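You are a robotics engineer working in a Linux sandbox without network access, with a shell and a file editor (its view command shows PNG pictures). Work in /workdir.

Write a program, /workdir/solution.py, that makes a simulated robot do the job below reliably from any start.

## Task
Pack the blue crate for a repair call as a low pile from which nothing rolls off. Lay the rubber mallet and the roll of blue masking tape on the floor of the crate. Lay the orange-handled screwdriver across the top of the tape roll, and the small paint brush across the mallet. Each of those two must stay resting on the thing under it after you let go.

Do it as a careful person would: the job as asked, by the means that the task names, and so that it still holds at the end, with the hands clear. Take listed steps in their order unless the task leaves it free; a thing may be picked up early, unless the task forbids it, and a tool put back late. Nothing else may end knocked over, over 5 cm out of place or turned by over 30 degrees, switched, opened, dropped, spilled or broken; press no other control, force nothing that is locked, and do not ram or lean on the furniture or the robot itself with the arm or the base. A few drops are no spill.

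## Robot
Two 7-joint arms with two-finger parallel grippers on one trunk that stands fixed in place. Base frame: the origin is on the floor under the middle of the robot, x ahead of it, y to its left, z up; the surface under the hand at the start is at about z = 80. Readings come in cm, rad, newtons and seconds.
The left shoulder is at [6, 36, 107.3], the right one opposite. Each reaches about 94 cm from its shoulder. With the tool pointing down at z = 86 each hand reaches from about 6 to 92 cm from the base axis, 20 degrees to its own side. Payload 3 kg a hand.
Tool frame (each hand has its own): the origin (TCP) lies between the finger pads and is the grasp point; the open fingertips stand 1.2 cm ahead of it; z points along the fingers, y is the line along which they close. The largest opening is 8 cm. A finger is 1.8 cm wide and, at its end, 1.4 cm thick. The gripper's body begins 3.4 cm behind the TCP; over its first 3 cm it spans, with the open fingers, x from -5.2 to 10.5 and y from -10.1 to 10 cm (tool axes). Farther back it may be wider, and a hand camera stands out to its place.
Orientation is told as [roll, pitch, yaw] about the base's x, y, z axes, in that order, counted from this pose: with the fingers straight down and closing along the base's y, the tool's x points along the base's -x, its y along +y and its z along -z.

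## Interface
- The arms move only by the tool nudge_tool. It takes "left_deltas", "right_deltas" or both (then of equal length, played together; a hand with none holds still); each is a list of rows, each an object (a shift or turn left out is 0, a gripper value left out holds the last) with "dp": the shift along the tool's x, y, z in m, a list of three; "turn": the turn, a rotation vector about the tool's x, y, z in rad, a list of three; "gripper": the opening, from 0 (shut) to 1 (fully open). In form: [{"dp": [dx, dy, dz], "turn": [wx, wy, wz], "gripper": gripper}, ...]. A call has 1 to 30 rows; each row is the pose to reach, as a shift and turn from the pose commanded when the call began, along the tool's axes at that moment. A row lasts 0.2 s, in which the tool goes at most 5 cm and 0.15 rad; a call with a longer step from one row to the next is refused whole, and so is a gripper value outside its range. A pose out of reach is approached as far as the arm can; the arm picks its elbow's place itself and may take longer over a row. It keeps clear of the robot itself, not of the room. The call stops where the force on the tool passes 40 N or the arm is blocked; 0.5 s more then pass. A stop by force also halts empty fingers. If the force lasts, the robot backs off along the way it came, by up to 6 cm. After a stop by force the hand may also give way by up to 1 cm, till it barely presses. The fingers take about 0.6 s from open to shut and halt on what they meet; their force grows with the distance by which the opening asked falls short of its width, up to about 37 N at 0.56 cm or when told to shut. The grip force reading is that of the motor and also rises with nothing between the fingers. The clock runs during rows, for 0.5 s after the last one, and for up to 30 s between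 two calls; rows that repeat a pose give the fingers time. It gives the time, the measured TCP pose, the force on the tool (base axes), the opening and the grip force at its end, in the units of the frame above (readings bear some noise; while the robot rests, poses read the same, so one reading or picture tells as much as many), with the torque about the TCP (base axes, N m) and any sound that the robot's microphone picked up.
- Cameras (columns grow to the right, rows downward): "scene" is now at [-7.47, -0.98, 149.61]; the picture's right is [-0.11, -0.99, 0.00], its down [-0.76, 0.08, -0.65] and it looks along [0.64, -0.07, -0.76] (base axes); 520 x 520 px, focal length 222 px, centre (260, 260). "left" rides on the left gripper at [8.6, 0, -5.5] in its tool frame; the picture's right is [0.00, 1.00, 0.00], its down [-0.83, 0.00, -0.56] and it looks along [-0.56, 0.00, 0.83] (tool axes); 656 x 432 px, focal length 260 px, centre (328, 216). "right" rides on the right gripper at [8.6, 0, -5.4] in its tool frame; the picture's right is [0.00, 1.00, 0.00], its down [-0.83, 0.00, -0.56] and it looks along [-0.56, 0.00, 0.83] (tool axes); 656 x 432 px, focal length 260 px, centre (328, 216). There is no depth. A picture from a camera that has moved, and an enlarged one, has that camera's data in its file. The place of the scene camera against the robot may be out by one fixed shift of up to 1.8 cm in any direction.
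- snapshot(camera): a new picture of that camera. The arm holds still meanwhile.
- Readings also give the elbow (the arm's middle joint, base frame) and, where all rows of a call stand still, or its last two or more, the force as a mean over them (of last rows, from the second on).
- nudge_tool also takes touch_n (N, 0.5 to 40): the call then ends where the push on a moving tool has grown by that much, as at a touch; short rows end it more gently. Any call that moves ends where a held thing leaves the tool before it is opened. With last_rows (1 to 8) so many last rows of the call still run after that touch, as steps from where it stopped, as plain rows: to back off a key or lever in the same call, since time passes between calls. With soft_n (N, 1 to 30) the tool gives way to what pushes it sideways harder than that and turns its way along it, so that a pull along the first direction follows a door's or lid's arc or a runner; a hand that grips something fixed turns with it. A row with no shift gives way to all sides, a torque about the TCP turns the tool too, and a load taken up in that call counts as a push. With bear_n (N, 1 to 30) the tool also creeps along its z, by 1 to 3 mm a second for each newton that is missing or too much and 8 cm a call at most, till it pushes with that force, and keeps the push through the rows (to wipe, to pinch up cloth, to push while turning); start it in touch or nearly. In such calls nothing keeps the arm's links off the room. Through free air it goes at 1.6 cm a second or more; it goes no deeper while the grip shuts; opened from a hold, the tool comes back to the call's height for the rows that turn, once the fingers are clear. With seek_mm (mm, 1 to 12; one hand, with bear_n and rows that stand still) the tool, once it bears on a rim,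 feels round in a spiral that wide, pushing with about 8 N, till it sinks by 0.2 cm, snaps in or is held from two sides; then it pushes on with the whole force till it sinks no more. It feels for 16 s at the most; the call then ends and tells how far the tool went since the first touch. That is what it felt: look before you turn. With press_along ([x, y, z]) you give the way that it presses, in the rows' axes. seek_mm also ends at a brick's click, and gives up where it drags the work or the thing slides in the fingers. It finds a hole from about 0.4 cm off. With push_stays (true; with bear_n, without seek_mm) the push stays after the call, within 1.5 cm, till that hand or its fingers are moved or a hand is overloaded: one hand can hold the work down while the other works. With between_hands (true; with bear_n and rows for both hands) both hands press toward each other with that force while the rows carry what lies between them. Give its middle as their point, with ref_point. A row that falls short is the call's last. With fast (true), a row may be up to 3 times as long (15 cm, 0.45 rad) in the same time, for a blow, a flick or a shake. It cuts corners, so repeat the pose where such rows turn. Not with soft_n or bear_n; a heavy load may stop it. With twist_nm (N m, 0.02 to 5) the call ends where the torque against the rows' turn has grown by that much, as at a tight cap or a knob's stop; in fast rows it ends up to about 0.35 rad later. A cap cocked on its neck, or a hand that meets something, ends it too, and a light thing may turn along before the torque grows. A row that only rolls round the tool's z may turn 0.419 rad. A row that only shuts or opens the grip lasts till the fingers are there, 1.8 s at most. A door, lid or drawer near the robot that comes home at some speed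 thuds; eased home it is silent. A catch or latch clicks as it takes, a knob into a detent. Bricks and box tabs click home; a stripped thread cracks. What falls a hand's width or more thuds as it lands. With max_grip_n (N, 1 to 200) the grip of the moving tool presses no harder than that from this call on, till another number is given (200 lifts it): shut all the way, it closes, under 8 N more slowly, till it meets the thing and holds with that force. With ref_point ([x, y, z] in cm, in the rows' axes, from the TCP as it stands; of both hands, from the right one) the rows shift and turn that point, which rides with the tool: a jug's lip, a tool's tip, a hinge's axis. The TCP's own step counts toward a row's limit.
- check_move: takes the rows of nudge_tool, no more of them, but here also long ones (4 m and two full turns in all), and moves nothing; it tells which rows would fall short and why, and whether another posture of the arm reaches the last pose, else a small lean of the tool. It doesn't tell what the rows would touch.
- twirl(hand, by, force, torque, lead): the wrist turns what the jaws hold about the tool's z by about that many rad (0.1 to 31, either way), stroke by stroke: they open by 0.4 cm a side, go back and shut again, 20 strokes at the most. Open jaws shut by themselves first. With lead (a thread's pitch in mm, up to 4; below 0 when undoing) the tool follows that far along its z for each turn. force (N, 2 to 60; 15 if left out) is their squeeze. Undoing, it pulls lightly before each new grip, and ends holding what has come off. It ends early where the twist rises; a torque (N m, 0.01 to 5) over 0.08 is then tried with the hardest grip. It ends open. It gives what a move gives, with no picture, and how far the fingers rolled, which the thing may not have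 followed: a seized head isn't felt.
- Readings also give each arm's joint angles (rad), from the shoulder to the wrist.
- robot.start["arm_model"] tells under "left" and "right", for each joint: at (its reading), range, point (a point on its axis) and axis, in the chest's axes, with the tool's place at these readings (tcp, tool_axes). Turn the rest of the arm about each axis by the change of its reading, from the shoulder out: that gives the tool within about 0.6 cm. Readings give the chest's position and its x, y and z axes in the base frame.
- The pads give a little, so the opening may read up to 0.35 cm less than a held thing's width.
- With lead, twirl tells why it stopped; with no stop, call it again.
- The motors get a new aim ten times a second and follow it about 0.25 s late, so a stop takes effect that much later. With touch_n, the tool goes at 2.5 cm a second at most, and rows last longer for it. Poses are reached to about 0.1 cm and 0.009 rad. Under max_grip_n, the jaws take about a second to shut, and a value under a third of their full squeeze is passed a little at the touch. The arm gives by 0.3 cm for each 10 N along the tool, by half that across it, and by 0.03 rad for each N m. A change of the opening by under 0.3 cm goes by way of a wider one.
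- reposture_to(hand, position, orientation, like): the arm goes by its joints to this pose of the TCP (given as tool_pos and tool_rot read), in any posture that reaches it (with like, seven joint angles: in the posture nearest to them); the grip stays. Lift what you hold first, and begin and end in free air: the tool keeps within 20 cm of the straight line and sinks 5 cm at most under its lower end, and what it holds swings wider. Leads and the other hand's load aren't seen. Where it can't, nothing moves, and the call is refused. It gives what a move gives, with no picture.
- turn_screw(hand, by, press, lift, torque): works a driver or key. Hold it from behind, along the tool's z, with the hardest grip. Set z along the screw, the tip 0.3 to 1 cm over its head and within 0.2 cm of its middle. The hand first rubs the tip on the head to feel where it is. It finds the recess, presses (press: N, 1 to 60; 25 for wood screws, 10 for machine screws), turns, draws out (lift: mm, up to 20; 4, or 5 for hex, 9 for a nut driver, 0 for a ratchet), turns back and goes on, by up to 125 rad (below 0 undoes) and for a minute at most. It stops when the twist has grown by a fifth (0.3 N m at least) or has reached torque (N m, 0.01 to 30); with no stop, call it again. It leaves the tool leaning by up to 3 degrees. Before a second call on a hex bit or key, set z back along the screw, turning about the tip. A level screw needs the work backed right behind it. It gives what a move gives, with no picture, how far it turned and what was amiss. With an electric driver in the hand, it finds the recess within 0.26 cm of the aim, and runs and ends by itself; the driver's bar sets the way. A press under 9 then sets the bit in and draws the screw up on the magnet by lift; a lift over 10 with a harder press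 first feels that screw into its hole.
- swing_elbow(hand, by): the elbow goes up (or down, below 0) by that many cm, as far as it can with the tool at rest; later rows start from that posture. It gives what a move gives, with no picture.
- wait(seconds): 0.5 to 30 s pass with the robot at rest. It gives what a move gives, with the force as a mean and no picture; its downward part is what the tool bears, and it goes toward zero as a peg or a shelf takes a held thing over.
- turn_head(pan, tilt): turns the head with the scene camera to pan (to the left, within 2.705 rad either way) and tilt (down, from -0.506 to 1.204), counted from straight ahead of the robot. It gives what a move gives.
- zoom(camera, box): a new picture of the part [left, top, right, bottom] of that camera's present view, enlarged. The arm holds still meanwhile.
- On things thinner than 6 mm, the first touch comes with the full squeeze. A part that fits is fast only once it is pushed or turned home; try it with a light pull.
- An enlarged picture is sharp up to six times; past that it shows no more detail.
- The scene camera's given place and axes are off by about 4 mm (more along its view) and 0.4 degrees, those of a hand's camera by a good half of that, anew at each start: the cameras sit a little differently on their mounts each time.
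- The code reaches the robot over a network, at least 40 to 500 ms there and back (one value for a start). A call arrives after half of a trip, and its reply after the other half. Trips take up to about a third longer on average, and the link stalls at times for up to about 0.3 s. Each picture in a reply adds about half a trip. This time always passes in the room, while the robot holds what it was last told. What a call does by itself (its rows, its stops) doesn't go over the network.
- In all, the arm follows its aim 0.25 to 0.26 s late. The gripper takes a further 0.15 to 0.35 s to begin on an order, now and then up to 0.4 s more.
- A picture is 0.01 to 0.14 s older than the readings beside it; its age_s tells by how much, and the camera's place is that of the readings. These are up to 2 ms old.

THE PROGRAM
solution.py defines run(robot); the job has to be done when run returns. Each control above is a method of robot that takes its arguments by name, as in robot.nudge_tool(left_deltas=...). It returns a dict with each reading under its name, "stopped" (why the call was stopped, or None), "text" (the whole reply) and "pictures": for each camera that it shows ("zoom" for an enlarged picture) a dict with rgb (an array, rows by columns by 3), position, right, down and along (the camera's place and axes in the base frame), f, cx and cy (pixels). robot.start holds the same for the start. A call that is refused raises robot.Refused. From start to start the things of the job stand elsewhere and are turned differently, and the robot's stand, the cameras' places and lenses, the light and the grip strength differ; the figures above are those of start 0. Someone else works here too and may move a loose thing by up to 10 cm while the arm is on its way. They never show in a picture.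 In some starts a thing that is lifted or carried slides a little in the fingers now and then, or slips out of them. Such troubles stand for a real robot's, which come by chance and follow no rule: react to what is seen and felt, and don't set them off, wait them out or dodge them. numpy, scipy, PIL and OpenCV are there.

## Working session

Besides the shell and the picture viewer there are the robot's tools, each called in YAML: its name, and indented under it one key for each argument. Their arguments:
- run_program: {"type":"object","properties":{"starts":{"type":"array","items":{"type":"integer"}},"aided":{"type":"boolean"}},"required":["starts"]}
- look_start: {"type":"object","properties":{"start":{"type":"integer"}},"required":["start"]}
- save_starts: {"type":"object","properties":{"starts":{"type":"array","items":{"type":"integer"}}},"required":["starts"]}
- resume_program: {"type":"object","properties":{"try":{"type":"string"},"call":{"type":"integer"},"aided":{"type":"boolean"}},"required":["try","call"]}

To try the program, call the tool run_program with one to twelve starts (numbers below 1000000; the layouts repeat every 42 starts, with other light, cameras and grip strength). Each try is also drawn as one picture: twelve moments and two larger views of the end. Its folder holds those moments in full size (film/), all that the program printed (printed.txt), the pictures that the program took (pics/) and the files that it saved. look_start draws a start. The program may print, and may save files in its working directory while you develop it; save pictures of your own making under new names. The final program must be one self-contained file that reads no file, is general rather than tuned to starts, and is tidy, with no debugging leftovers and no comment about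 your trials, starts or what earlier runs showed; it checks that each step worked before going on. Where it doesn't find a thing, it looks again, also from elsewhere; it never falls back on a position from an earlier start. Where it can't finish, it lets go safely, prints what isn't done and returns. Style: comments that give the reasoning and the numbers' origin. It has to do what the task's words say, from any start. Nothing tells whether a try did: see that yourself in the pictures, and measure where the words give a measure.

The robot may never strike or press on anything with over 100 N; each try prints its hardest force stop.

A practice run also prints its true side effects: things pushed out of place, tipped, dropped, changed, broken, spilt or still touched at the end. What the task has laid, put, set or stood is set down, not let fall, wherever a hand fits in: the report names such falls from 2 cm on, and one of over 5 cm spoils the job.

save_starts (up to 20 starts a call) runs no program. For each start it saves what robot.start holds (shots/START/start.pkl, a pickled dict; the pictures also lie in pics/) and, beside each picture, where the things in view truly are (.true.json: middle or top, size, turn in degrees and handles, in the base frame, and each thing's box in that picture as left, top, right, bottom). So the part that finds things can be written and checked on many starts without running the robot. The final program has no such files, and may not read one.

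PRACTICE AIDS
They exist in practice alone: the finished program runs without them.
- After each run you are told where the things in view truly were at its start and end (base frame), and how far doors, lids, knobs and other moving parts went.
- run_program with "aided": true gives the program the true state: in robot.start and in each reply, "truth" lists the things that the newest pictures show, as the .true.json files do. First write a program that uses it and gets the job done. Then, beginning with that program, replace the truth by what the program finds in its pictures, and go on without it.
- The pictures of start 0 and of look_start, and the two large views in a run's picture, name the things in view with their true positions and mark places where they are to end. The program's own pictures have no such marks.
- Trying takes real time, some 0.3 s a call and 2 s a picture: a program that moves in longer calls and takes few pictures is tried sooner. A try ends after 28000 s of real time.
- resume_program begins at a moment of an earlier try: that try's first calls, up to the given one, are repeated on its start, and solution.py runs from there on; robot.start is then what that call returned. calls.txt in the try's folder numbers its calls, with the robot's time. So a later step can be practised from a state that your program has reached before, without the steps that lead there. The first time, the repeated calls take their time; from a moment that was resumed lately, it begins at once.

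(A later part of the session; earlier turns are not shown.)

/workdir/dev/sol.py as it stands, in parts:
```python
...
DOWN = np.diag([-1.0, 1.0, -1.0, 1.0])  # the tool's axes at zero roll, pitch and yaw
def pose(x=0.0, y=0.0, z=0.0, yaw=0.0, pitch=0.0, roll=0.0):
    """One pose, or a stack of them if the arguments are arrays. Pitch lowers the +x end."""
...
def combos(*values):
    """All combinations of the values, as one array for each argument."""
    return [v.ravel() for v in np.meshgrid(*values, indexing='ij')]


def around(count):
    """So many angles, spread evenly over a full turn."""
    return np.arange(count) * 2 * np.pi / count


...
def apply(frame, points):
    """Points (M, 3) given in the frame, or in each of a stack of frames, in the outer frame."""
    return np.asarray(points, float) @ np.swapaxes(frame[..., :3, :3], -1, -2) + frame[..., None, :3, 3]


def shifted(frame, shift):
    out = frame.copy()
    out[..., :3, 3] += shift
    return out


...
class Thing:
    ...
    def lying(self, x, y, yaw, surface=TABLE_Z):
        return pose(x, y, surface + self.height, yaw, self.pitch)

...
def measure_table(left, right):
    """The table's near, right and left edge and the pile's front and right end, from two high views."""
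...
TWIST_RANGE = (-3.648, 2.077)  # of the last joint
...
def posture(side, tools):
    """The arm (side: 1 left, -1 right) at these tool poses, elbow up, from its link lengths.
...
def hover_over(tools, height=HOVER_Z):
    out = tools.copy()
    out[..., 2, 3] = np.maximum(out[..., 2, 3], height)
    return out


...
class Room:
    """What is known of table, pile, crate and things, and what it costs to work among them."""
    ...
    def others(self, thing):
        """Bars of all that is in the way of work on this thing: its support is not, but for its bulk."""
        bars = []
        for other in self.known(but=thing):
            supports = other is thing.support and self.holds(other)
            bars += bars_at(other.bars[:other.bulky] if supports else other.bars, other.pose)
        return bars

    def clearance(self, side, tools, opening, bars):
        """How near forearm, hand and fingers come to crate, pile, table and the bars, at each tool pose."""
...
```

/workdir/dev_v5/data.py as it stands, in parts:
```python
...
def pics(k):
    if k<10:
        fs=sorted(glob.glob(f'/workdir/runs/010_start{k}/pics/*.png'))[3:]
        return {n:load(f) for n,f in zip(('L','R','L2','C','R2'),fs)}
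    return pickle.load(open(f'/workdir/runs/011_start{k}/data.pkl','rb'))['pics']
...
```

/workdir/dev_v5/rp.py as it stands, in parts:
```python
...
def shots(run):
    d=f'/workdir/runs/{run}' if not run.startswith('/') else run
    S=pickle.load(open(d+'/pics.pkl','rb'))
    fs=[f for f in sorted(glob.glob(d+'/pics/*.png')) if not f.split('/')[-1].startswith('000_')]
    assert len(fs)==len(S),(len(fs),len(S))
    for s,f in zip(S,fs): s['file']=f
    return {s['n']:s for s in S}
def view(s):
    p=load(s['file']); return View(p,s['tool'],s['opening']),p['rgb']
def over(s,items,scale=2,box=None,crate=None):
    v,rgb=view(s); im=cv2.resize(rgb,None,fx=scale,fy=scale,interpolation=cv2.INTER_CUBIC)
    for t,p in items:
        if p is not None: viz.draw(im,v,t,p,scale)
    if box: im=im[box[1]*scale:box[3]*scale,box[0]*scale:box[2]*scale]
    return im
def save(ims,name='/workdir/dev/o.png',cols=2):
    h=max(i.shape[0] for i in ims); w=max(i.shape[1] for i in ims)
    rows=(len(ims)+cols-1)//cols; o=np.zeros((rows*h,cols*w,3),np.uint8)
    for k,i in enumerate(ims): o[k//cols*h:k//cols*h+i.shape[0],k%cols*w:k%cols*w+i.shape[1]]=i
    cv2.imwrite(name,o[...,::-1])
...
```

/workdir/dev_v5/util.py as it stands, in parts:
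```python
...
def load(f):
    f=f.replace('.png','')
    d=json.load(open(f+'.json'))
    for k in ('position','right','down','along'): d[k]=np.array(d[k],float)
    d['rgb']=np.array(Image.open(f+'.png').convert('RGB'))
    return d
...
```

```bash
cd /workdir; cat dev/t10.py; grep -v "crossing\| below\|  crate \|ADVANCE\|STRAIGHT\|  -> " runs/026_start20/log.txt | cut -c1-170 | grep -v " see .* n1 " | sed -n '/PICK brush/,$p' | head -90
```

```text
from rp import *
import sys
# last two pictures of runs, cropped round a thing
name=sys.argv[1]; ims=[]
for run in sys.argv[2:]:
    S=shots(run); N=sorted(S)
    for n in N[-2:]:
        s=S[n]; v,rgb=view(s); P=s['est'][name]
        c=v.project(P[None,:3,3])[0].astype(int); x0=int(np.clip(c[0]-110,0,656-220)); y0=int(np.clip(c[1]-110,0,432-220))
        ims.append(over(s,[],scale=3,box=(x0,y0,x0+220,y0+220)))
save(ims,cols=2 if len(ims)<5 else 4)
[124 259s] PICK brush right c0.3 o6.1 tilt1 (65.88,-43.23,81.46 y-47.2 p0.6 r-0.0) at [2.5 0.  0.9] stop None
[133 277s]  gripped 3.45 (-2.63,0.09,-0.99 y-0.1 p-0.1 r-0.0)
[134 279s]    stop stopped in row 7 (right hand): the held thing left the tool; the commanded pose is now the measured one [65.93, -43.59, 84.27] [-0.6, -1.3, 0.9]
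[134 279s] SETBACK the brush slipped out of the fingers
[136 284s] FIND brush
[142 293s]  see brush True q0.79/1.00 n13 (64.33,-41.24,80.60 y-45.5 p0.6 r0.0) 
[142 293s] PICK brush right c0.2 o6.1 tilt1 (66.09,-43.03,81.46 y-45.5 p0.6 r0.0) at [2.5 0.  0.9] stop None
[151 309s]  gripped 3.47 (-2.52,0.01,-0.97 y0.1 p-0.3 r0.0)
[153 311s]  held brush (-2.42,-0.01,-0.94 y-0.0 p0.8 r0.1) open3.47 
[153 311s]  carry z 91 99 99 99 99 99 99 99 99 turn25 (73.89,-14.62,99.18 y-21.0 p-0.8 r-3.0)
[154 314s]    stop stopped in row 12 (right hand): the held thing left the tool; the commanded pose is now the measured one [72.88, -17.73, 99.02] [-0.3, 1.7, -0.3]
[154 314s] SETBACK the brush slipped out of the fingers
[154 314s] FIND brush
[172 336s]  see brush True q0.77/1.00 n46 (74.17,-33.16,80.62 y-169.1 p0.4 r-0.1) 
[172 336s] STROKE brush right c15.0 (71.54,-32.68,82.40 y90.0 p-34.4 r0.0) (72.95,-39.73,82.36 y90.0 p-24.1 r0.0)
[180 360s]    stop  [71.34, -32.8, 82.62] [-0.9, -0.4, 0.0]
[181 364s]  ended (73.02,-39.75,82.57 y91.8 p-23.8 r-0.1)
[187 377s] PICK brush right c4.3 o8.0 tilt1 (73.92,-42.36,81.46 y12.9 p-0.5 r0.0) at [ 2.5 -0.   0.9] stop None
[196 392s]  gripped 3.51 (2.48,0.11,-0.91 y179.8 p-0.3 r0.2)
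[198 394s]  held brush (2.86,0.09,-0.83 y-179.7 p0.3 r0.3) open3.51 
[198 394s]  carry z 94 97 99 99 99 99 99 99 99 turn34 (69.85,-13.16,99.03 y-21.5 p0.3 r-2.7)
[199 396s]    stop stopped in row 7 (right hand): the held thing left the tool; the commanded pose is now the measured one [73.03, -36.21, 99.01] [0.0, 0.0, -1.4]
[199 396s] SETBACK the brush slipped out of the fingers
[199 396s] FIND brush
[202 401s]  see brush True q0.80/1.00 n8 (75.22,-42.04,80.61 y-165.1 p0.3 r0.2) 
[202 401s] PICK brush right c0.9 o6.1 tilt0 (72.80,-42.68,81.47 y14.9 p-0.3 r-0.2) at [2.5 0.  0.9] stop None
[211 420s]  gripped 3.48 (2.42,0.04,-0.92 y-179.9 p-0.3 r-0.3)
[213 422s]  held brush (2.43,0.07,-0.88 y-179.9 p-0.5 r-0.4) open3.48 
[213 422s]  carry z 94 97 99 99 99 99 99 99 99 turn35 (70.24,-13.29,99.00 y-21.1 p-0.5 r-3.3)
[214 425s]    stop stopped in row 12 (right hand): the held thing left the tool; the commanded pose is now the measured one [70.27, -15.87, 99.09] [-0.8, 1.2, 0.2]
[214 425s] SETBACK the brush slipped out of the fingers
[214 425s] FIND brush
[232 447s]  see brush True q0.80/1.00 n44 (74.60,-33.16,80.60 y-177.4 p-0.1 r-0.1) 
[232 447s] STROKE brush right c15.8 (71.74,-32.44,82.41 y90.0 p-34.4 r0.0) (74.89,-38.89,82.37 y90.0 p-24.1 r0.0)
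[241 471s]    stop  [71.43, -32.67, 82.64] [0.0, 0.1, 1.4]
[242 476s]  ended (74.77,-39.15,82.58 y91.3 p-23.8 r-0.3)
[250 491s] PICK brush right c5.4 o8.0 tilt1 (75.55,-41.68,81.46 y3.3 p-0.6 r-0.0) at [2.5 0.  0.9] stop None
[259 509s]  gripped 3.47 (2.52,0.07,-0.94 y-179.9 p0.1 r0.0)
[261 511s]  held brush (2.77,0.12,-0.88 y-179.1 p0.3 r-0.1) open3.47 
[261 511s]  carry z 94 99 99 99 99 99 99 99 99 turn25 (69.93,-13.19,99.07 y-22.0 p0.2 r-3.0)
[262 514s]    stop stopped in row 9 (right hand): the held thing left the tool; the commanded pose is now the measured one [73.1, -29.89, 99.22] [-0.3, 2.7, 2.3]
[262 514s] SETBACK the brush slipped out of the fingers
[262 514s] FIND brush
[265 518s]  see brush True q0.78/1.00 n7 (78.09,-43.60,80.61 y-167.3 p0.3 r0.2) 
[265 518s] PICK brush right c0.5 o6.1 tilt0 (75.65,-44.15,81.47 y12.7 p-0.3 r-0.2) at [2.5 0.  0.9] stop None
[274 537s]  gripped 3.49 (2.43,-0.07,-0.89 y179.9 p0.2 r-0.0)
[275 539s] SETBACK the brush slipped out of the fingers
[276 540s]    stop stopped in row 3 (right hand): the held thing left the tool; the commanded pose is now the measured one [75.53, -44.1, 84.95] [-0.1, 0.2, 1.0]
[278 544s] FIND brush
[281 549s]  see brush True q0.82/1.00 n7 (77.70,-44.06,80.61 y-168.3 p0.3 r0.2) 
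[281 549s] PICK brush right c0.5 o6.1 tilt0 (75.25,-44.57,81.47 y11.7 p-0.3 r-0.2) at [2.5 0.  0.9] stop None
[290 569s]  gripped 3.47 (2.50,-0.03,-1.01 y-179.9 p0.0 r0.2)
[292 571s]  held brush (2.54,0.07,-0.95 y179.8 p0.1 r0.2) open3.47 
[292 571s]  carry z 94 94 99 99 99 99 99 99 99 99 turn32 (70.14,-13.27,99.12 y-21.0 p0.2 r-2.8)
[294 574s]  held brush (2.02,0.13,-0.86 y179.7 p1.1 r0.0) open3.47 
[297 581s]  held brush (2.60,0.10,-0.95 y179.8 p-1.0 r0.0) open3.47 
[299 586s]    stop  [70.46, -13.19, 85.28] [0.7, -0.3, -0.5]
[299 586s]  down (72.94,-14.13,84.24 y160.3 p-0.1 r2.8) dz0.12
[307 594s] INSPECT
[312 606s] END real 790 layings {'mallet': 1, 'tape': 1, 'screwdriver': 1, 'brush': 1}
```

View /workdir/runs/026_start23/film.png

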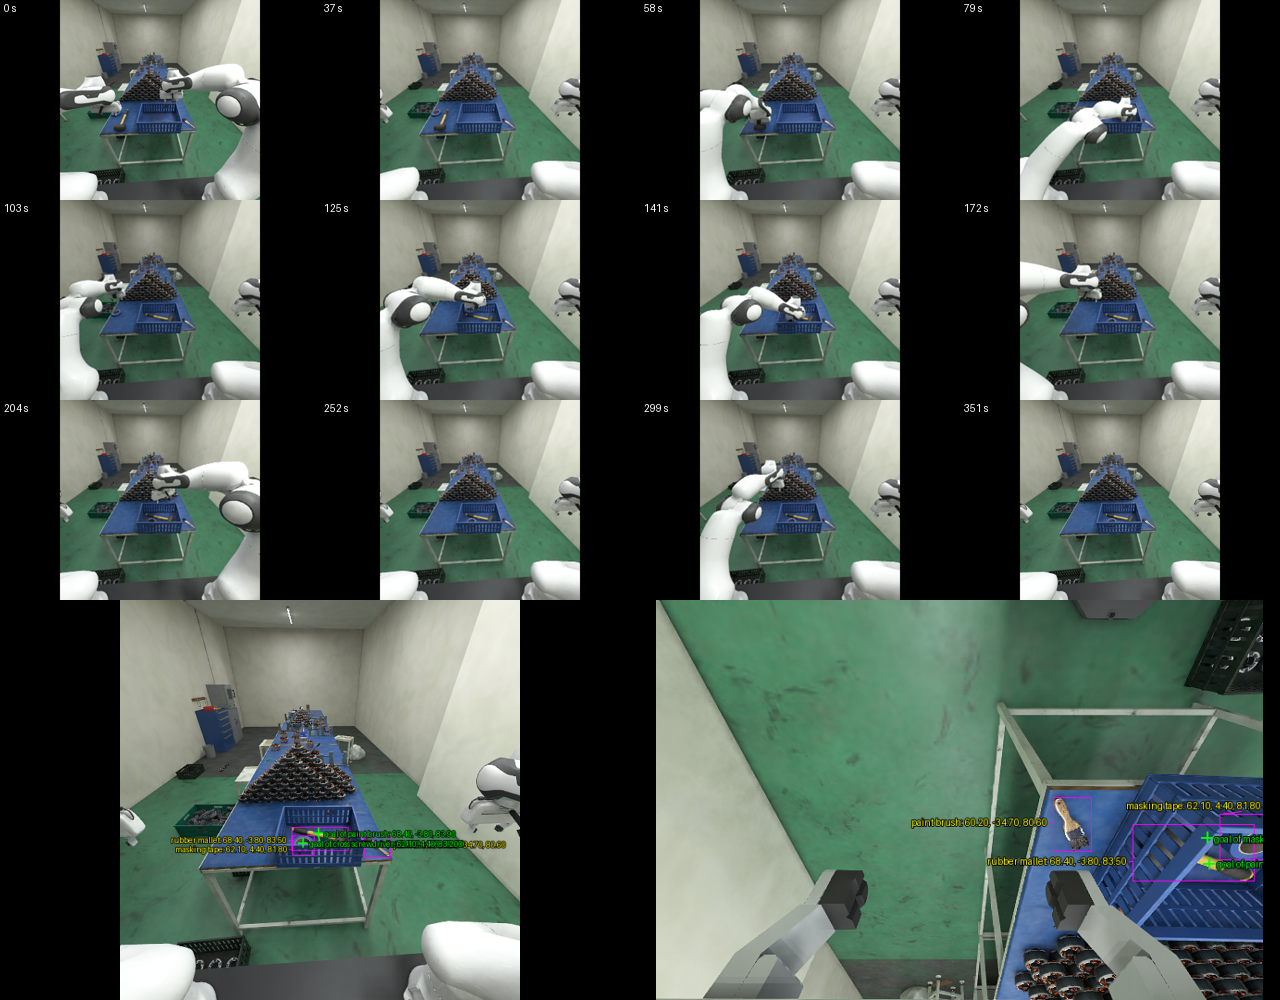

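```bash
cd /workdir; for s in 20 21 22 25; do echo == $s; grep "PICK\|gripped\| held \|SETBACK\|left the tool" runs/026_start$s/log.txt | sed 's/stop stopped in row.*measured one/LEFT/' | cut -c1-120 | head -34; done
```

```text
== 20
[10 35s] PICK mallet left c3.7 o5.0 tilt18 (68.38,19.72,82.52 y-179.2 p-11.6 r13.5) at [7.5 0.  0.3] stop None
[19 55s]  gripped 2.39 (-7.41,0.18,0.96 y-2.0 p10.0 r-13.8)
[21 57s]  held mallet (-7.36,-0.25,1.34 y-0.6 p12.2 r-13.6) open2.39 
[23 60s]  held mallet (-7.22,-0.25,1.97 y-1.0 p16.9 r-13.4) open2.29 
[26 68s]  held mallet (-7.24,-0.18,1.89 y-0.9 p16.2 r-13.4) open2.29 
[37 93s] PICK tape left c1.1 o4.4 tilt0 (82.76,30.56,81.54 y-47.7 p-0.2 r0.2) at [0.  4.7 0.3] stop None
[46 111s]  gripped 1.62 (0.02,4.70,-0.24 y180.0 p0.2 r-0.1)
[48 113s]  held tape (0.42,4.70,-0.19 y179.9 p0.1 r-0.6) open1.62 
[50 117s]  held tape (0.49,4.69,-0.18 y179.9 p-1.2 r-0.7) open1.59 
[53 125s]  held tape (0.50,4.69,-0.17 y179.9 p-1.8 r-0.9) open1.59 
[67 153s] SETBACK there is less room for the hand at the screwdriver than it seemed
[84 188s] PICK screwdriver right c9.5 o3.2 tilt16 (87.37,-40.28,81.88 y16.1 p-15.6 r4.6) at [ 1.9 -0.   0.7] stop (78.00
[93 206s]  gripped 0.52 (1.63,-0.03,-0.92 y-180.0 p-11.8 r-0.0)
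[99 219s] PICK screwdriver right c0.2 o5.8 tilt9 (81.36,-40.65,82.00 y47.3 p-7.9 r4.5) at [-5.  -0.   0.4] stop None
[108 235s]  gripped 3.31 (-5.07,0.02,0.04 y-179.9 p-4.9 r-0.0)
[110 237s]  held screwdriver (-5.25,0.04,-0.05 y-179.3 p-3.5 r-0.1) open3.31 
[112 240s]  held screwdriver (-5.28,0.04,0.06 y-179.5 p-4.6 r-0.1) open3.31 
[115 247s]  held screwdriver (-5.24,0.02,-0.09 y-179.2 p-3.1 r-0.0) open3.31 
[124 259s] PICK brush right c0.3 o6.1 tilt1 (65.88,-43.23,81.46 y-47.2 p0.6 r-0.0) at [2.5 0.  0.9] stop None
[133 277s]  gripped 3.45 (-2.63,0.09,-0.99 y-0.1 p-0.1 r-0.0)
[134 279s]    LEFT [65.93, -43.59, 84.27] [-0.6, -1.3, 0.9]
[134 279s] SETBACK the brush slipped out of the fingers
[142 293s] PICK brush right c0.2 o6.1 tilt1 (66.09,-43.03,81.46 y-45.5 p0.6 r0.0) at [2.5 0.  0.9] stop None
[151 309s]  gripped 3.47 (-2.52,0.01,-0.97 y0.1 p-0.3 r0.0)
[153 311s]  held brush (-2.42,-0.01,-0.94 y-0.0 p0.8 r0.1) open3.47 
[154 314s]    LEFT [72.88, -17.73, 99.02] [-0.3, 1.7, -0.3]
[154 314s] SETBACK the brush slipped out of the fingers
[187 377s] PICK brush right c4.3 o8.0 tilt1 (73.92,-42.36,81.46 y12.9 p-0.5 r0.0) at [ 2.5 -0.   0.9] stop None
[196 392s]  gripped 3.51 (2.48,0.11,-0.91 y179.8 p-0.3 r0.2)
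[198 394s]  held brush (2.86,0.09,-0.83 y-179.7 p0.3 r0.3) open3.51 
[199 396s]    LEFT [73.03, -36.21, 99.01] [0.0, 0.0, -1.4]
[199 396s] SETBACK the brush slipped out of the fingers
[202 401s] PICK brush right c0.9 o6.1 tilt0 (72.80,-42.68,81.47 y14.9 p-0.3 r-0.2) at [2.5 0.  0.9] stop None
[211 420s]  gripped 3.48 (2.42,0.04,-0.92 y-179.9 p-0.3 r-0.3)
== 21
[10 36s] PICK mallet left c5.3 o5.0 tilt30 (91.88,20.73,82.63 y-9.9 p-26.9 r-12.3) at [6.2 0.  0.3] stop None
[20 58s]  gripped 2.39 (-5.74,-0.46,2.09 y5.5 p23.0 r13.4)
[22 60s]  held mallet (-5.74,-0.46,2.09 y5.5 p23.0 r13.4) open2.36 
[24 64s]  held mallet (-5.74,-0.46,2.09 y5.5 p23.0 r13.4) open2.31 
[27 71s]  held mallet (-5.74,-0.46,2.09 y5.5 p23.0 r13.4) open2.31 
[36 85s] PICK tape left c0.3 o4.4 tilt2 (69.03,33.35,81.55 y11.1 p-0.5 r1.5) at [0.  4.7 0.4] stop None
[45 105s]  gripped 1.84 (-0.00,4.56,-0.51 y179.6 p0.4 r0.2)
[47 107s]  held tape (0.05,4.59,-0.44 y179.6 p-3.9 r-0.3) open1.84 
[49 111s]  held tape (0.07,4.59,-0.42 y179.6 p-3.5 r-0.5) open1.84 
[52 119s]  held tape (0.10,4.59,-0.36 y179.6 p-2.6 r-1.0) open1.84 
[66 148s] SETBACK there is less room for the hand at the screwdriver than it seemed
[86 203s] PICK screwdriver right c18.6 o3.2 tilt15 (88.43,-36.46,81.67 y43.9 p-15.0 r0.5) at [7.6 0.  0.7] stop (67.50,2
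[95 220s]  gripped 0.51 (7.17,-0.01,-2.07 y179.9 p-11.0 r0.1)
[97 222s]  held screwdriver (7.04,-0.01,-2.27 y179.8 p-12.5 r0.1) open0.51 
[99 228s]  held screwdriver (7.01,-0.02,-2.30 y179.8 p-12.7 r0.1) open0.51 
[102 235s]  held screwdriver (7.00,-0.02,-2.30 y179.8 p-12.7 r0.1) open0.51 
[111 256s] PICK screwdriver left c1.4 o5.8 tilt9 (72.54,19.04,82.01 y-16.1 p-7.9 r-4.5) at [-5.   0.   0.4] stop None
[120 275s]  gripped 3.29 (-4.96,-0.04,0.05 y179.9 p-4.5 r-0.2)
[121 278s]    LEFT [72.46, 18.86, 85.08] [0.1, 0.6, -0.6]
[121 278s] SETBACK the screwdriver slipped out of the fingers
[131 302s] PICK screwdriver left c1.4 o5.8 tilt9 (72.70,18.93,82.02 y-16.3 p-8.2 r-4.6) at [-5.  -0.   0.4] stop None
[140 319s]  gripped 3.21 (-5.01,0.05,0.12 y-180.0 p-4.6 r-0.2)
[142 321s]  held screwdriver (-5.09,0.02,0.21 y179.4 p-4.8 r-0.2) open3.21 
[144 324s]  held screwdriver (-5.19,0.03,0.36 y179.4 p-6.1 r-0.2) open3.21 
[147 331s]  held screwdriver (-5.09,-0.01,0.20 y179.5 p-4.1 r-0.1) open3.21 
[157 348s] PICK brush right c1.1 o6.1 tilt0 (61.27,-45.67,81.48 y109.4 p0.1 r-0.2) at [2.5 0.  0.8] stop None
[166 366s]  gripped 3.46 (2.61,-0.05,-0.92 y-179.7 p-0.1 r-0.2)
[168 368s]  held brush (2.67,-0.04,-0.87 y-179.5 p-0.2 r-0.3) open3.44 
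[170 372s]  held brush (2.75,0.02,-0.89 y-179.6 p-1.8 r-0.5) open3.44 
[173 379s]  held brush (2.54,-0.01,-0.85 y179.9 p-2.1 r-0.7) open3.44 
== 22
[10 36s] PICK mallet left c1.9 o5.0 tilt14 (71.89,18.80,82.55 y3.4 p-12.0 r6.5) at [ 7.5 -0.   0.3] stop None
[19 56s]  gripped 2.34 (-7.31,0.17,0.92 y-1.2 p10.0 r-6.6)
[21 58s]  held mallet (-7.32,0.41,0.78 y-1.7 p8.5 r-6.6) open2.34 
[23 61s]  held mallet (-7.32,0.37,0.74 y-1.3 p8.0 r-6.5) open2.34 
[26 69s]  held mallet (-7.32,0.42,0.75 y-1.3 p7.9 r-6.5) open2.34 
[35 84s] PICK tape left c0.1 o4.4 tilt0 (66.44,30.92,81.59 y-123.4 p0.4 r0.1) at [0.  4.7 0.3] stop None
[44 102s]  gripped 1.75 (-0.05,-4.66,-0.31 y-0.1 p0.2 r-0.0)
[46 104s]  held tape (0.23,-4.46,-0.38 y-0.0 p-2.5 r0.3) open1.75 
[48 109s]  held tape (0.18,-4.44,-0.39 y-0.1 p-1.8 r0.3) open1.75 
[51 117s]  held tape (0.21,-4.41,-0.41 y-0.1 p-2.0 r0.4) open1.75 
[61 136s] PICK screwdriver right c1.3 o5.8 tilt8 (80.84,-46.24,81.88 y25.6 p-6.4 r4.5) at [-5.  -0.   0.4] stop None
[70 156s]  gripped 3.26 (-4.89,0.13,-0.04 y-179.8 p-4.4 r-0.3)
[72 158s]  held screwdriver (-5.03,0.12,-0.41 y-178.7 p-0.6 r-0.3) open3.26 
[74 164s]  held screwdriver (-5.00,0.14,-0.54 y-179.2 p0.6 r-0.4) open3.19 
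[77 171s]  held screwdriver (-5.03,0.20,-0.53 y-178.9 p0.1 r-0.4) open3.19 
[86 185s] PICK brush right c0.3 o6.1 tilt0 (50.12,-46.82,81.46 y60.1 p-0.3 r-0.1) at [ 2.5 -0.   0.9] stop None
[95 206s]  gripped 3.51 (2.41,0.03,-0.94 y179.9 p-0.1 r-0.2)
[97 208s]  held brush (2.40,0.19,-1.00 y179.3 p-1.8 r-0.5) open3.51 
[98 210s]    LEFT [55.52, -36.56, 99.45] [-0.4, -0.1, -0.8]
[98 210s] SETBACK the brush slipped out of the fingers
[104 219s] PICK brush right c0.4 o6.1 tilt0 (52.29,-43.51,81.46 y79.7 p-0.2 r-0.1) at [2.5 0.  0.8] stop None
[113 237s]  gripped 3.49 (2.47,-0.06,-0.89 y179.7 p-0.0 r-0.2)
[115 240s]  held brush (2.50,0.15,-0.96 y178.8 p-1.8 r-0.6) open3.49 
[117 243s]  held brush (2.40,0.24,-1.20 y-179.8 p-6.2 r-0.8) open3.47 
[120 250s]  held brush (2.45,0.25,-1.25 y-179.9 p-5.9 r-0.7) open3.47 
== 25
[9 15s] PICK mallet right c3.2 o5.0 tilt7 (60.65,20.15,82.65 y179.6 p0.7 r-6.8) at [6.2 0.  0.3] stop None
[18 50s]  gripped 2.31 (-6.10,0.05,-0.70 y-0.3 p-3.6 r7.0)
[20 52s]  held mallet (-6.13,-0.18,-0.38 y0.4 p-0.6 r6.9) open2.31 
[23 62s]  held mallet (-6.12,-0.21,-0.40 y0.5 p-0.9 r6.9) open2.31 
[26 70s]  held mallet (-6.12,-0.17,-0.39 y0.2 p-1.0 r6.9) open2.31 
[36 89s] PICK tape left c1.8 o4.4 tilt7 (59.67,36.30,81.59 y63.6 p-7.1 r-0.5) at [-0.   4.7  0.3] stop None
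[45 107s]  gripped 1.8 (-0.02,-4.67,-0.33 y-0.1 p6.8 r0.2)
[47 109s]  held tape (-0.45,-4.75,-0.25 y-0.2 p8.6 r0.0) open1.8 
[49 113s]  held tape (-0.44,-4.74,-0.29 y-0.2 p7.2 r0.3) open1.8 
[52 120s]  held tape (-0.44,-4.75,-0.27 y-0.2 p7.9 r0.2) open1.8 
[68 160s] SETBACK the screwdriver lies elsewhere now
[70 165s] PICK screwdriver right c8.7 o8.0 tilt12 (86.10,-45.08,82.36 y-1.0 p-8.4 r8.5) at [-5.   0.   0.9] stop None
[79 184s]  gripped 3.12 (-5.10,-0.03,-0.57 y179.7 p-4.5 r-0.3)
[81 186s]  held screwdriver (-5.21,-0.07,-0.16 y179.4 p-8.6 r-0.2) open3.12 
[83 190s]  held screwdriver (-5.31,-0.05,-0.04 y178.9 p-9.5 r-0.1) open3.12 
[83 190s] SETBACK the tape is not where it was laid
[85 193s]  held screwdriver (-5.30,-0.03,-0.06 y178.7 p-9.1 r-0.1) open3.12 
[87 196s]  held screwdriver (-5.30,-0.02,-0.05 y178.4 p-9.1 r-0.0) open3.12 
[91 205s]  held screwdriver (-5.25,-0.05,-0.20 y178.6 p-7.0 r-0.1) open3.12 
[103 230s] PICK screwdriver left c1.3 o5.8 tilt10 (66.88,17.14,82.10 y21.1 p-8.7 r-4.5) at [-5.  -0.   0.4] stop None
[112 251s]  gripped 3.24 (-5.06,-0.00,0.01 y-180.0 p-4.7 r0.4)
[114 253s]  held screwdriver (-5.20,-0.09,-0.01 y178.8 p-4.4 r0.5) open3.24 
[116 257s]  held screwdriver (-5.27,-0.13,0.10 y179.0 p-5.6 r0.4) open3.24 
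[119 264s]  held screwdriver (-5.21,-0.12,-0.12 y178.8 p-3.1 r0.5) open3.24 
[129 282s] PICK brush right c3.7 o6.1 tilt14 (59.85,-45.32,81.64 y40.8 p-14.1 r-0.1) at [2.5 0.  1. ] stop None
[138 301s]  gripped 3.47 (-2.66,-0.00,-0.43 y-0.2 p13.7 r-0.0)
[140 303s]  held brush (-2.63,-0.15,-0.23 y0.7 p15.1 r0.1) open3.47 
[142 310s]  held brush (-2.65,-0.21,-0.20 y0.8 p15.7 r0.1) open3.47 
[145 316s]  held brush (-2.63,-0.20,-0.14 y1.1 p15.6 r0.4) open3.47 
```

```bash
cd /workdir; head -12 runs/026_start23/log.txt | cut -c1-150; sed -n '/SETBACK/,$p' runs/026_start23/log.txt | head -12 | cut -c1-150; cd dev; cat > t20.py <<'EOF'
from rp import *
import sys
S=shots(sys.argv[1]); N=sorted(S); print(N)
ims=[over(S[int(n)],[],scale=1) for n in sys.argv[2:]]
save(ims)
EOF
cat t6.py | head -30
```

```text
[9 15s]  see mallet True q0.79/1.00 n9 (70.01,35.09,82.03 y179.5 p0.4 r0.1) 
[9 15s]  see tape True q0.93/1.00 n9 (80.31,46.95,81.26 y-47.3 p-0.1 r0.4) 
[9 15s]  see screwdriver True q0.56/1.00 n9 (95.64,-20.09,81.31 y-60.6 p2.5 r-0.0) 
[9 15s]  see brush True q0.75/1.00 n9 (60.14,-34.87,80.60 y32.9 p0.9 r0.0) 
[9 15s] ADVANCE [[-0.206, -0.354], [0.536, 0.25]]
[10 37s] PICK mallet left c1.4 o5.0 tilt3 (62.51,35.16,82.27 y179.5 p-3.0 r0.1) at [7.5 0.  0.3] stop None
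[13 44s]  see mallet True q0.88/0.68 n1 (68.92,35.08,82.14 y180.0 p-0.0 r-0.0) 
[16 52s]  see mallet True q0.75/0.50 n1 (68.97,35.05,82.06 y179.8 p-1.9 r0.0) 
[19 58s]  gripped 2.32 (-7.52,-0.01,0.12 y-0.3 p3.0 r-0.1)
[21 60s]  held mallet (-7.50,-0.05,-0.11 y-0.1 p0.4 r-0.1) open2.32 
[21 60s]  carry z 87 87 94 100 100 100 100 100 100 100 100 100 100 100 turn66 (65.04,-11.17,100.33 y-113.6 p-3.9 r0.1)
[23 65s]  held mallet (-7.49,-0.09,-0.13 y0.0 p-0.2 r-0.2) open2.32 
[62 151s] SETBACK the screwdriver lies where neither hand can get at it
[62 151s] FIND screwdriver
[66 162s]  crate (64.00,-3.92,80.60 y87.2 p-0.0 r0.0) 
[78 192s]  see screwdriver True q0.71/1.00 n20 (95.75,-19.54,81.31 y-60.6 p2.8 r-0.0) 
[78 192s] ADVANCE [[0.253, -0.113], [-0.093, -0.442]]
[78 192s] SETBACK the screwdriver lies where neither hand can get at it
[78 192s] FIND screwdriver
[82 204s]  crate (64.05,-3.93,80.60 y87.2 p-0.0 r0.0) 
[86 214s]  see screwdriver True q0.71/1.00 n9 (95.75,-19.52,81.37 y-60.6 p3.0 r0.0) 
[86 214s] ADVANCE [[0.272, -0.129], [-0.091, -0.452]]
[86 214s] SETBACK the screwdriver lies where neither hand can get at it
[86 214s] FIND screwdriver
from data import *
from sol import *
from t3 import TB,room_of
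import time
for k in range(20):
    P=pics(k); T=truth(k); t0=time.time()
    views=[View(P[n],toolpose(P[n]),8.0) for n in list(P)[:5] if n in ('L','R','C','M')]
    j=Job.__new__(Job); j.room=r=room_of(k); j.handled=set(); line=""
    for t in r.things: t.pose=None
    for t in r.things:
        fits=[f for v in views for f in j.search([j.unexplained(v,t)],t)]
        ok=j.accept(t,fits); tt=T[t.name]
        d=lambda f:np.linalg.norm(f.pose[:2,3]-tt['centre'][:2])
        b=max(fits,key=merit); false=max([merit(f) for f in fits if d(f)>3],default=0)
        line+=f" | {t.name[:3]} {merit(b):.2f} e{d(b):.1f} f{false:.2f}"+('' if ok and d(b)<1.5 else ' BAD')
    print(k,line,round(time.time()-t0,1),flush=True)
```

```bash
cd /workdir/dev; cat > t21.py <<'EOF'
from rp import *
import sys
S=shots('026_start23'); N=sorted(S); print(N[:24])
def room_from(run,n=None):
    S=shots(run); N=sorted(S); r=Room()
    r.near,r.right,r.left,r.pile_front,r.pile_end=measure_table(view(S[N[0]])[0],view(S[N[1]])[0])
    s=S[n or N[3]]; r.crate=s['crate']
    for t in r.things: t.pose=s['est'][t.name]
    return r
if __name__=='__main__':
    r=room_from('026_start23',82); print(r.near,r.right,r.left,r.pile_front,r.pile_end)
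    t=r.screwdriver; t.pose=t.lying(96,-20.2,np.radians(-60))
    yaw,toward,lean=combos(around(24),around(32),np.linspace(0,1.1,23))
    H=pose(yaw=toward,pitch=-lean)@pose(yaw=yaw-toward)@DOWN
    tip=np.c_[np.clip(-H[:,2,:2]/0.2,-1,1)*[0.9,1.4],np.full(len(H),1.2)]
    H[:,:3,3]=-np.einsum('nij,nj->ni',H[:,:3,:3],tip)
    for s,z in((-9,1.2),(-7,1.3),(-4.5,1.3),(-1,1),(3,0)):
        spot=apply(t.pose,[(s,0,z)])[0]; T=shifted(H,spot)
        sp,b,tw=posture(-1,T)[:3]; sph=posture(-1,hover_over(T))[0]
        free=r.clearance(-1,T,np.zeros(len(T)),r.others(t))
        ok=(b>.12)&(tw>TWIST_RANGE[0]+.1)&(tw<TWIST_RANGE[1]-.1)
        line=f's{s}:'
        for lim in(71.3,71.75,72.5,73.5,75):
            m=ok&(np.maximum(sp,sph)<lim)
            if m.any(): k=np.flatnonzero(m)[free[m].argmax()]; line+=f' |span<{lim} free {free[k]:.1f} lean{np.degrees(lean[k]):.0f} tow{np.degrees(toward[k]):.0f} yaw{np.degrees(yaw[k]):.0f}'
        print(line)
    save([over(S[n],[],scale=1) for n in (N[1],N[2],86)if n in S])
EOF
PYTHONPATH=.:$PYTHONPATH python t21.py
```

```text
[3, 6, 9, 13, 16, 21, 23, 26, 33, 35, 40, 43, 48, 50, 53, 60, 62, 66, 70, 74, 78, 82, 86, 90]
52.5 -40.5 53.0 104.0 -27.5
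s-9: |span<71.3 free -2.6 lean46 tow56 yaw30 |span<71.75 free -2.1 lean34 tow45 yaw15 |span<72.5 free -1.3 lean34 tow56 yaw30 |span<73.5 free -0.2 lean29 tow56 yaw30 |span<75 free 0.9 lean23 tow56 yaw30
s-7: |span<71.3 free -3.1 lean40 tow45 yaw30 |span<71.75 free -2.7 lean37 tow45 yaw30 |span<72.5 free -2.1 lean29 tow22 yaw15 |span<73.5 free -0.8 lean29 tow45 yaw15 |span<75 free 0.5 lean26 tow56 yaw30
s-4.5: |span<71.3 free -4.2 lean49 tow45 yaw30 |span<71.75 free -3.5 lean63 tow56 yaw15 |span<72.5 free -2.8 lean63 tow56 yaw60 |span<73.5 free -0.3 lean63 tow68 yaw240 |span<75 free 0.4 lean63 tow68 yaw270
s-1: |span<71.3 free -12.0 lean52 tow349 yaw0 |span<71.75 free -4.4 lean57 tow45 yaw30 |span<72.5 free -3.1 lean63 tow45 yaw75 |span<73.5 free -0.7 lean63 tow56 yaw225 |span<75 free 1.2 lean57 tow68 yaw225
s3: |span<73.5 free -1.1 lean63 tow45 yaw210 |span<75 free 0.9 lean57 tow56 yaw225
```

View /workdir/dev/o.png

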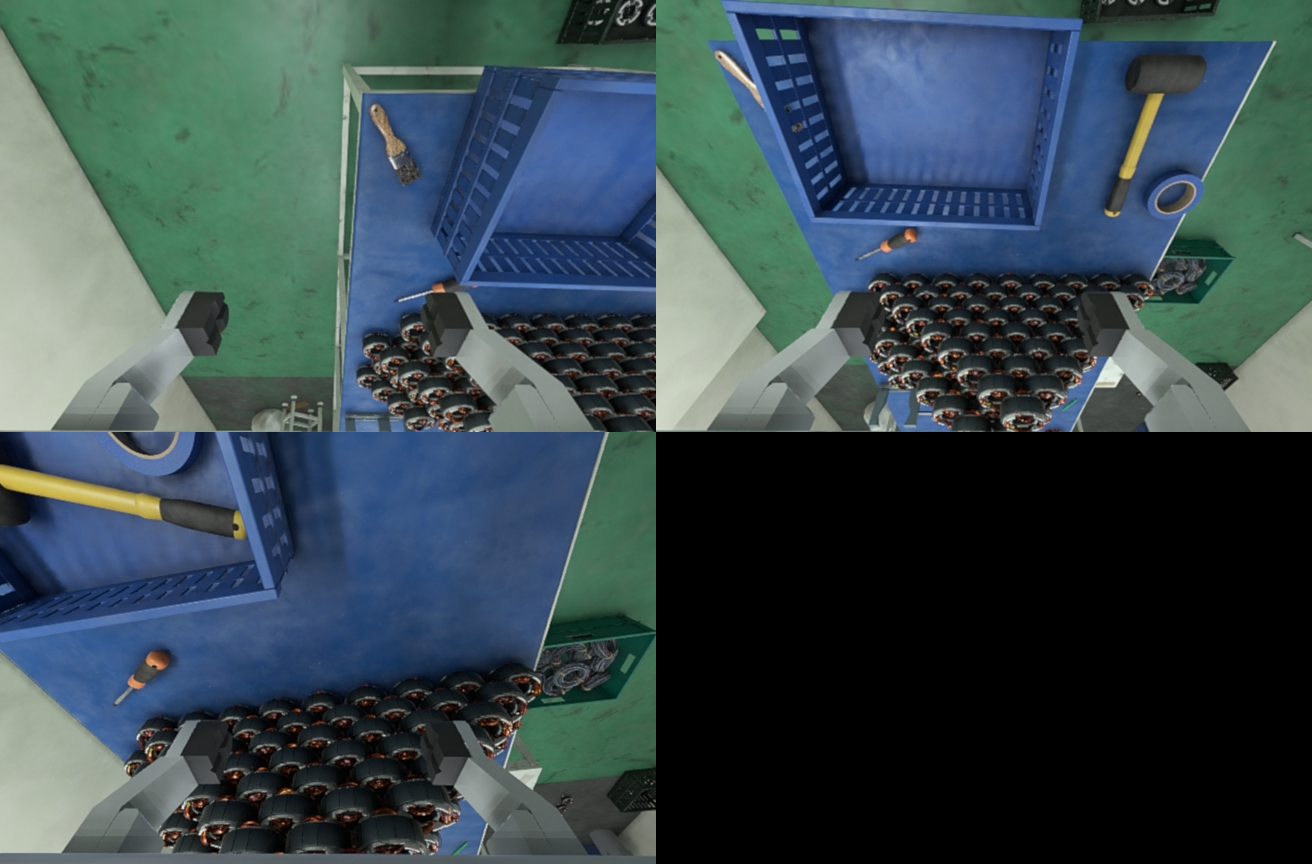

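```bash
cd /workdir; sed -n '/^\[5[5-9] /,/^\[9[0-9] /p' runs/026_start25/log.txt | cut -c1-170; for s in 20 21; do sed -n '/^\[5[6-9] /,/^\[8[0-9] /p' runs/026_start$s/log.txt | grep -A14 -B3 "less room" | cut -c1-170; done; cd dev; cat > t20.py <<'EOF'
from rp import *
import sys
S=shots(sys.argv[1]); r=Room()
ims=[over(S[int(n)],[(t,S[int(n)]['est'][t.name]) for t in r.things],scale=1) for n in sys.argv[2:]]
save(ims)
EOF
PYTHONPATH=.:$PYTHONPATH python t20.py 026_start25 57 60 83 85 2>&1 | tail -1;  python - <<'EOF'
import pickle; print([s['n'] for s in pickle.load(open('/workdir/runs/026_start25/pics.pkl','rb'))])
EOF
```

```text
KeyError: 57
[3, 6, 9, 12, 15, 20, 23, 26, 33, 35, 39, 42, 47, 49, 52, 59, 61, 65, 68, 73, 76, 81, 83, 85, 87, 91, 98, 101, 106, 109, 114, 116, 119, 126, 128, 132, 135, 140, 142, 145, 148, 150, 152, 154, 160, 162, 164, 166]
```

```bash
cd /workdir; grep -n "" runs/026_start25/log.txt | sed -n 26,56p | cut -c1-170; for s in 20 21; do echo; grep -A12 -B4 "less room" runs/026_start$s/log.txt| cut -c1-170; done; cd dev; PYTHONPATH=.:$PYTHONPATH python t20.py 026_start25 59 61 83 98
```

```text
26:[52 120s]  held tape (-0.44,-4.75,-0.27 y-0.2 p7.9 r0.2) open1.8 
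27:[54 124s]    stop  [66.28, -4.96, 82.31] [-0.6, 0.6, 1.0]
28:[54 124s]  down (70.21,-7.54,81.85 y61.5 p-0.0 r0.0) dz0.15
29:[61 139s]  crate (67.81,-15.21,80.60 y91.7 p-0.0 r0.0) 
30:[61 139s]  see tape True q0.97/1.00 n1 (70.44,-7.50,81.82 y56.9 p-0.4 r-0.0) 
31:[61 139s] ADVANCE [[0.197, 0.581], [-0.082, -0.45]]
32:[62 146s] STROKE screwdriver right c11.7 (85.11,-39.56,82.07 y92.5 p-25.3 r-10.2) (85.18,-44.46,82.07 y92.5 p-25.3 r-10.2)
33:[65 154s]  see screwdriver True q0.90/0.52 n1 (88.13,-42.42,81.33 y-178.7 p3.1 r0.0) 
34:[68 160s]  see screwdriver True q0.91/0.82 n1 (81.21,-43.23,81.36 y179.7 p3.8 r0.6) 
35:[68 160s] SETBACK the screwdriver lies elsewhere now
36:[70 165s] ADVANCE [[-0.522, -0.094], [0.003, -0.274]]
37:[70 165s] PICK screwdriver right c8.7 o8.0 tilt12 (86.10,-45.08,82.36 y-1.0 p-8.4 r8.5) at [-5.   0.   0.9] stop None
38:[73 171s]  see screwdriver True q0.82/0.71 n1 (80.61,-42.79,81.30 y-179.6 p3.8 r0.0) 
39:[76 178s]  see screwdriver True q0.87/0.74 n1 (80.57,-42.79,81.33 y-179.5 p3.6 r0.0) 
40:[79 184s]  gripped 3.12 (-5.10,-0.03,-0.57 y179.7 p-4.5 r-0.3)
41:[81 186s]  held screwdriver (-5.21,-0.07,-0.16 y179.4 p-8.6 r-0.2) open3.12 
42:[81 186s]  carry z 96 98 100 100 100 100 100 100 100 100 100 100 turn40 (72.15,-8.65,100.38 y-36.8 p-12.6 r-0.3)
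43:[83 190s]  held screwdriver (-5.31,-0.05,-0.04 y178.9 p-9.5 r-0.1) open3.12 
44:[83 190s] SETBACK the tape is not where it was laid
45:[85 193s]  held screwdriver (-5.30,-0.03,-0.06 y178.7 p-9.1 r-0.1) open3.12 
46:[85 193s]  carry z 103 103 103 103 103 103 103 103 103 103 103 turn60 (66.75,17.58,103.47 y23.2 p-11.4 r-0.3)
47:[87 196s]  held screwdriver (-5.30,-0.02,-0.05 y178.4 p-9.1 r-0.0) open3.12 
48:[91 205s]  held screwdriver (-5.25,-0.05,-0.20 y178.6 p-7.0 r-0.1) open3.12 
49:[93 210s]    stop  [66.73, 17.5, 82.47] [-0.5, 0.5, -0.3]
50:[93 210s]  down (62.00,15.50,81.30 y-158.1 p2.3 r-0.0) dz0.12
51:[98 218s]  see screwdriver True q0.84/0.72 n1 (62.25,15.36,81.34 y-159.2 p4.1 r-0.1) 
52:[98 218s] FIND tape
53:[101 223s]  crate (67.97,-15.50,80.60 y91.7 p-0.0 r0.0) 
54:[101 223s]  see tape True q0.99/1.00 n5 (70.13,-7.37,81.89 y-110.2 p1.1 r0.3) 
55:[101 223s] ADVANCE [[-0.522, -0.094], [1.112, -0.813]]
56:[102 228s] STRAIGHTEN right [0.487, -0.976, -0.813, 2.41, -0.649, 1.531, -0.019]

[62 138s]  see tape True q0.94/1.00 n1 (66.15,-3.12,81.92 y-147.8 p0.6 r0.0) 
[62 138s] ADVANCE [[0.344, 0.258], [-0.159, -0.393]]
[63 144s] STROKE screwdriver right c12.7 (93.28,-47.35,81.88 y0.0 p-27.5 r0.0) (85.41,-46.76,81.83 y0.0 p-19.3 r0.0)
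[67 153s]  see screwdriver True q0.81/0.54 n1 (91.23,-40.39,81.30 y-92.2 p3.4 r0.1) 
[67 153s] SETBACK there is less room for the hand at the screwdriver than it seemed
[69 156s]  crate (68.65,-10.40,80.60 y90.2 p-0.0 r0.0) 
[69 156s] ADVANCE [[-0.208, -0.351], [0.511, -0.131]]
[69 156s] STROKE screwdriver right c13.0 (93.35,-42.92,82.16 y-4.2 p-31.4 r12.5) (85.55,-42.80,82.01 y-1.9 p-22.1 r9.0)
[75 171s]  see screwdriver True q0.81/1.00 n1 (91.19,-40.42,81.29 y-91.2 p3.3 r0.0) 
[78 181s]  ended (85.51,-42.84,81.88 y-1.1 p-22.3 r8.8)
[84 188s]  see screwdriver True q0.61/1.00 n1 (89.18,-39.66,81.37 y-162.9 p4.2 r-0.1) 
[84 188s] ADVANCE [[-0.208, -0.351], [0.133, -0.33]]
[84 188s] PICK screwdriver right c9.5 o3.2 tilt16 (87.37,-40.28,81.88 y16.1 p-15.6 r4.6) at [ 1.9 -0.   0.7] stop (78.00,-44.50,81.37 y-132.9 p4.2 r-4.6)
[87 194s]  see screwdriver True q0.77/0.90 n1 (89.04,-39.76,81.29 y-163.5 p2.6 r-0.0) 
[90 200s]  see screwdriver True q0.82/0.96 n1 (88.90,-39.82,81.29 y-163.5 p2.5 r-0.0) 
[93 206s]  gripped 0.52 (1.63,-0.03,-0.92 y-180.0 p-11.8 r-0.0)
[93 206s] DRAG (78.00,-44.50,81.37 y-132.9 p4.2 r-4.6)

[61 131s]  see tape True q0.99/1.00 n1 (68.33,-4.69,82.01 y-172.6 p0.6 r-0.0) 
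[61 131s] ADVANCE [[0.579, -0.002], [-0.108, -0.428]]
[62 138s] STROKE screwdriver right c17.6 (93.81,-36.93,81.87 y-135.0 p48.1 r-0.0) (89.11,-38.68,81.90 y-135.0 p33.7 r-0.0)
[66 148s]  see screwdriver True q0.82/0.70 n1 (93.84,-31.77,81.30 y-111.3 p2.7 r0.1) 
[66 148s] SETBACK there is less room for the hand at the screwdriver than it seemed
[69 159s]  crate (64.72,-12.31,80.60 y81.0 p-0.0 r0.0) 
[69 159s] ADVANCE [[0.031, -0.539], [0.44, -0.058]]
[69 159s] STROKE screwdriver right c17.5 (93.48,-38.44,81.87 y-135.0 p48.1 r-0.0) (88.49,-38.55,81.87 y-135.0 p48.1 r-0.0)
[73 172s]  see screwdriver True q0.82/0.74 n1 (93.90,-31.76,81.32 y-111.4 p2.8 r0.0) 
[76 179s]  see screwdriver True q0.80/0.75 n1 (93.87,-31.88,81.29 y-111.4 p2.8 r-0.0) 
[79 188s]  ended (88.58,-38.67,81.70 y-135.0 p48.2 r0.0)
[86 203s]  see screwdriver True q0.70/1.00 n1 (93.90,-31.17,81.41 y-136.0 p3.5 r-0.5) 
[86 203s] ADVANCE [[0.031, -0.539], [0.119, -0.185]]
[86 203s] PICK screwdriver right c18.6 o3.2 tilt15 (88.43,-36.46,81.67 y43.9 p-15.0 r0.5) at [7.6 0.  0.7] stop (67.50,20.50,81.30 y164.0 p2.3 r0.0)
[89 208s]  see screwdriver True q0.82/1.00 n1 (93.71,-31.20,81.31 y-136.0 p3.8 r-0.0) 
[92 215s]  see screwdriver True q0.86/1.00 n1 (93.56,-31.42,81.31 y-136.3 p2.4 r-0.1) 
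[95 220s]  gripped 0.51 (7.17,-0.01,-2.07 y179.9 p-11.0 r0.1)
```

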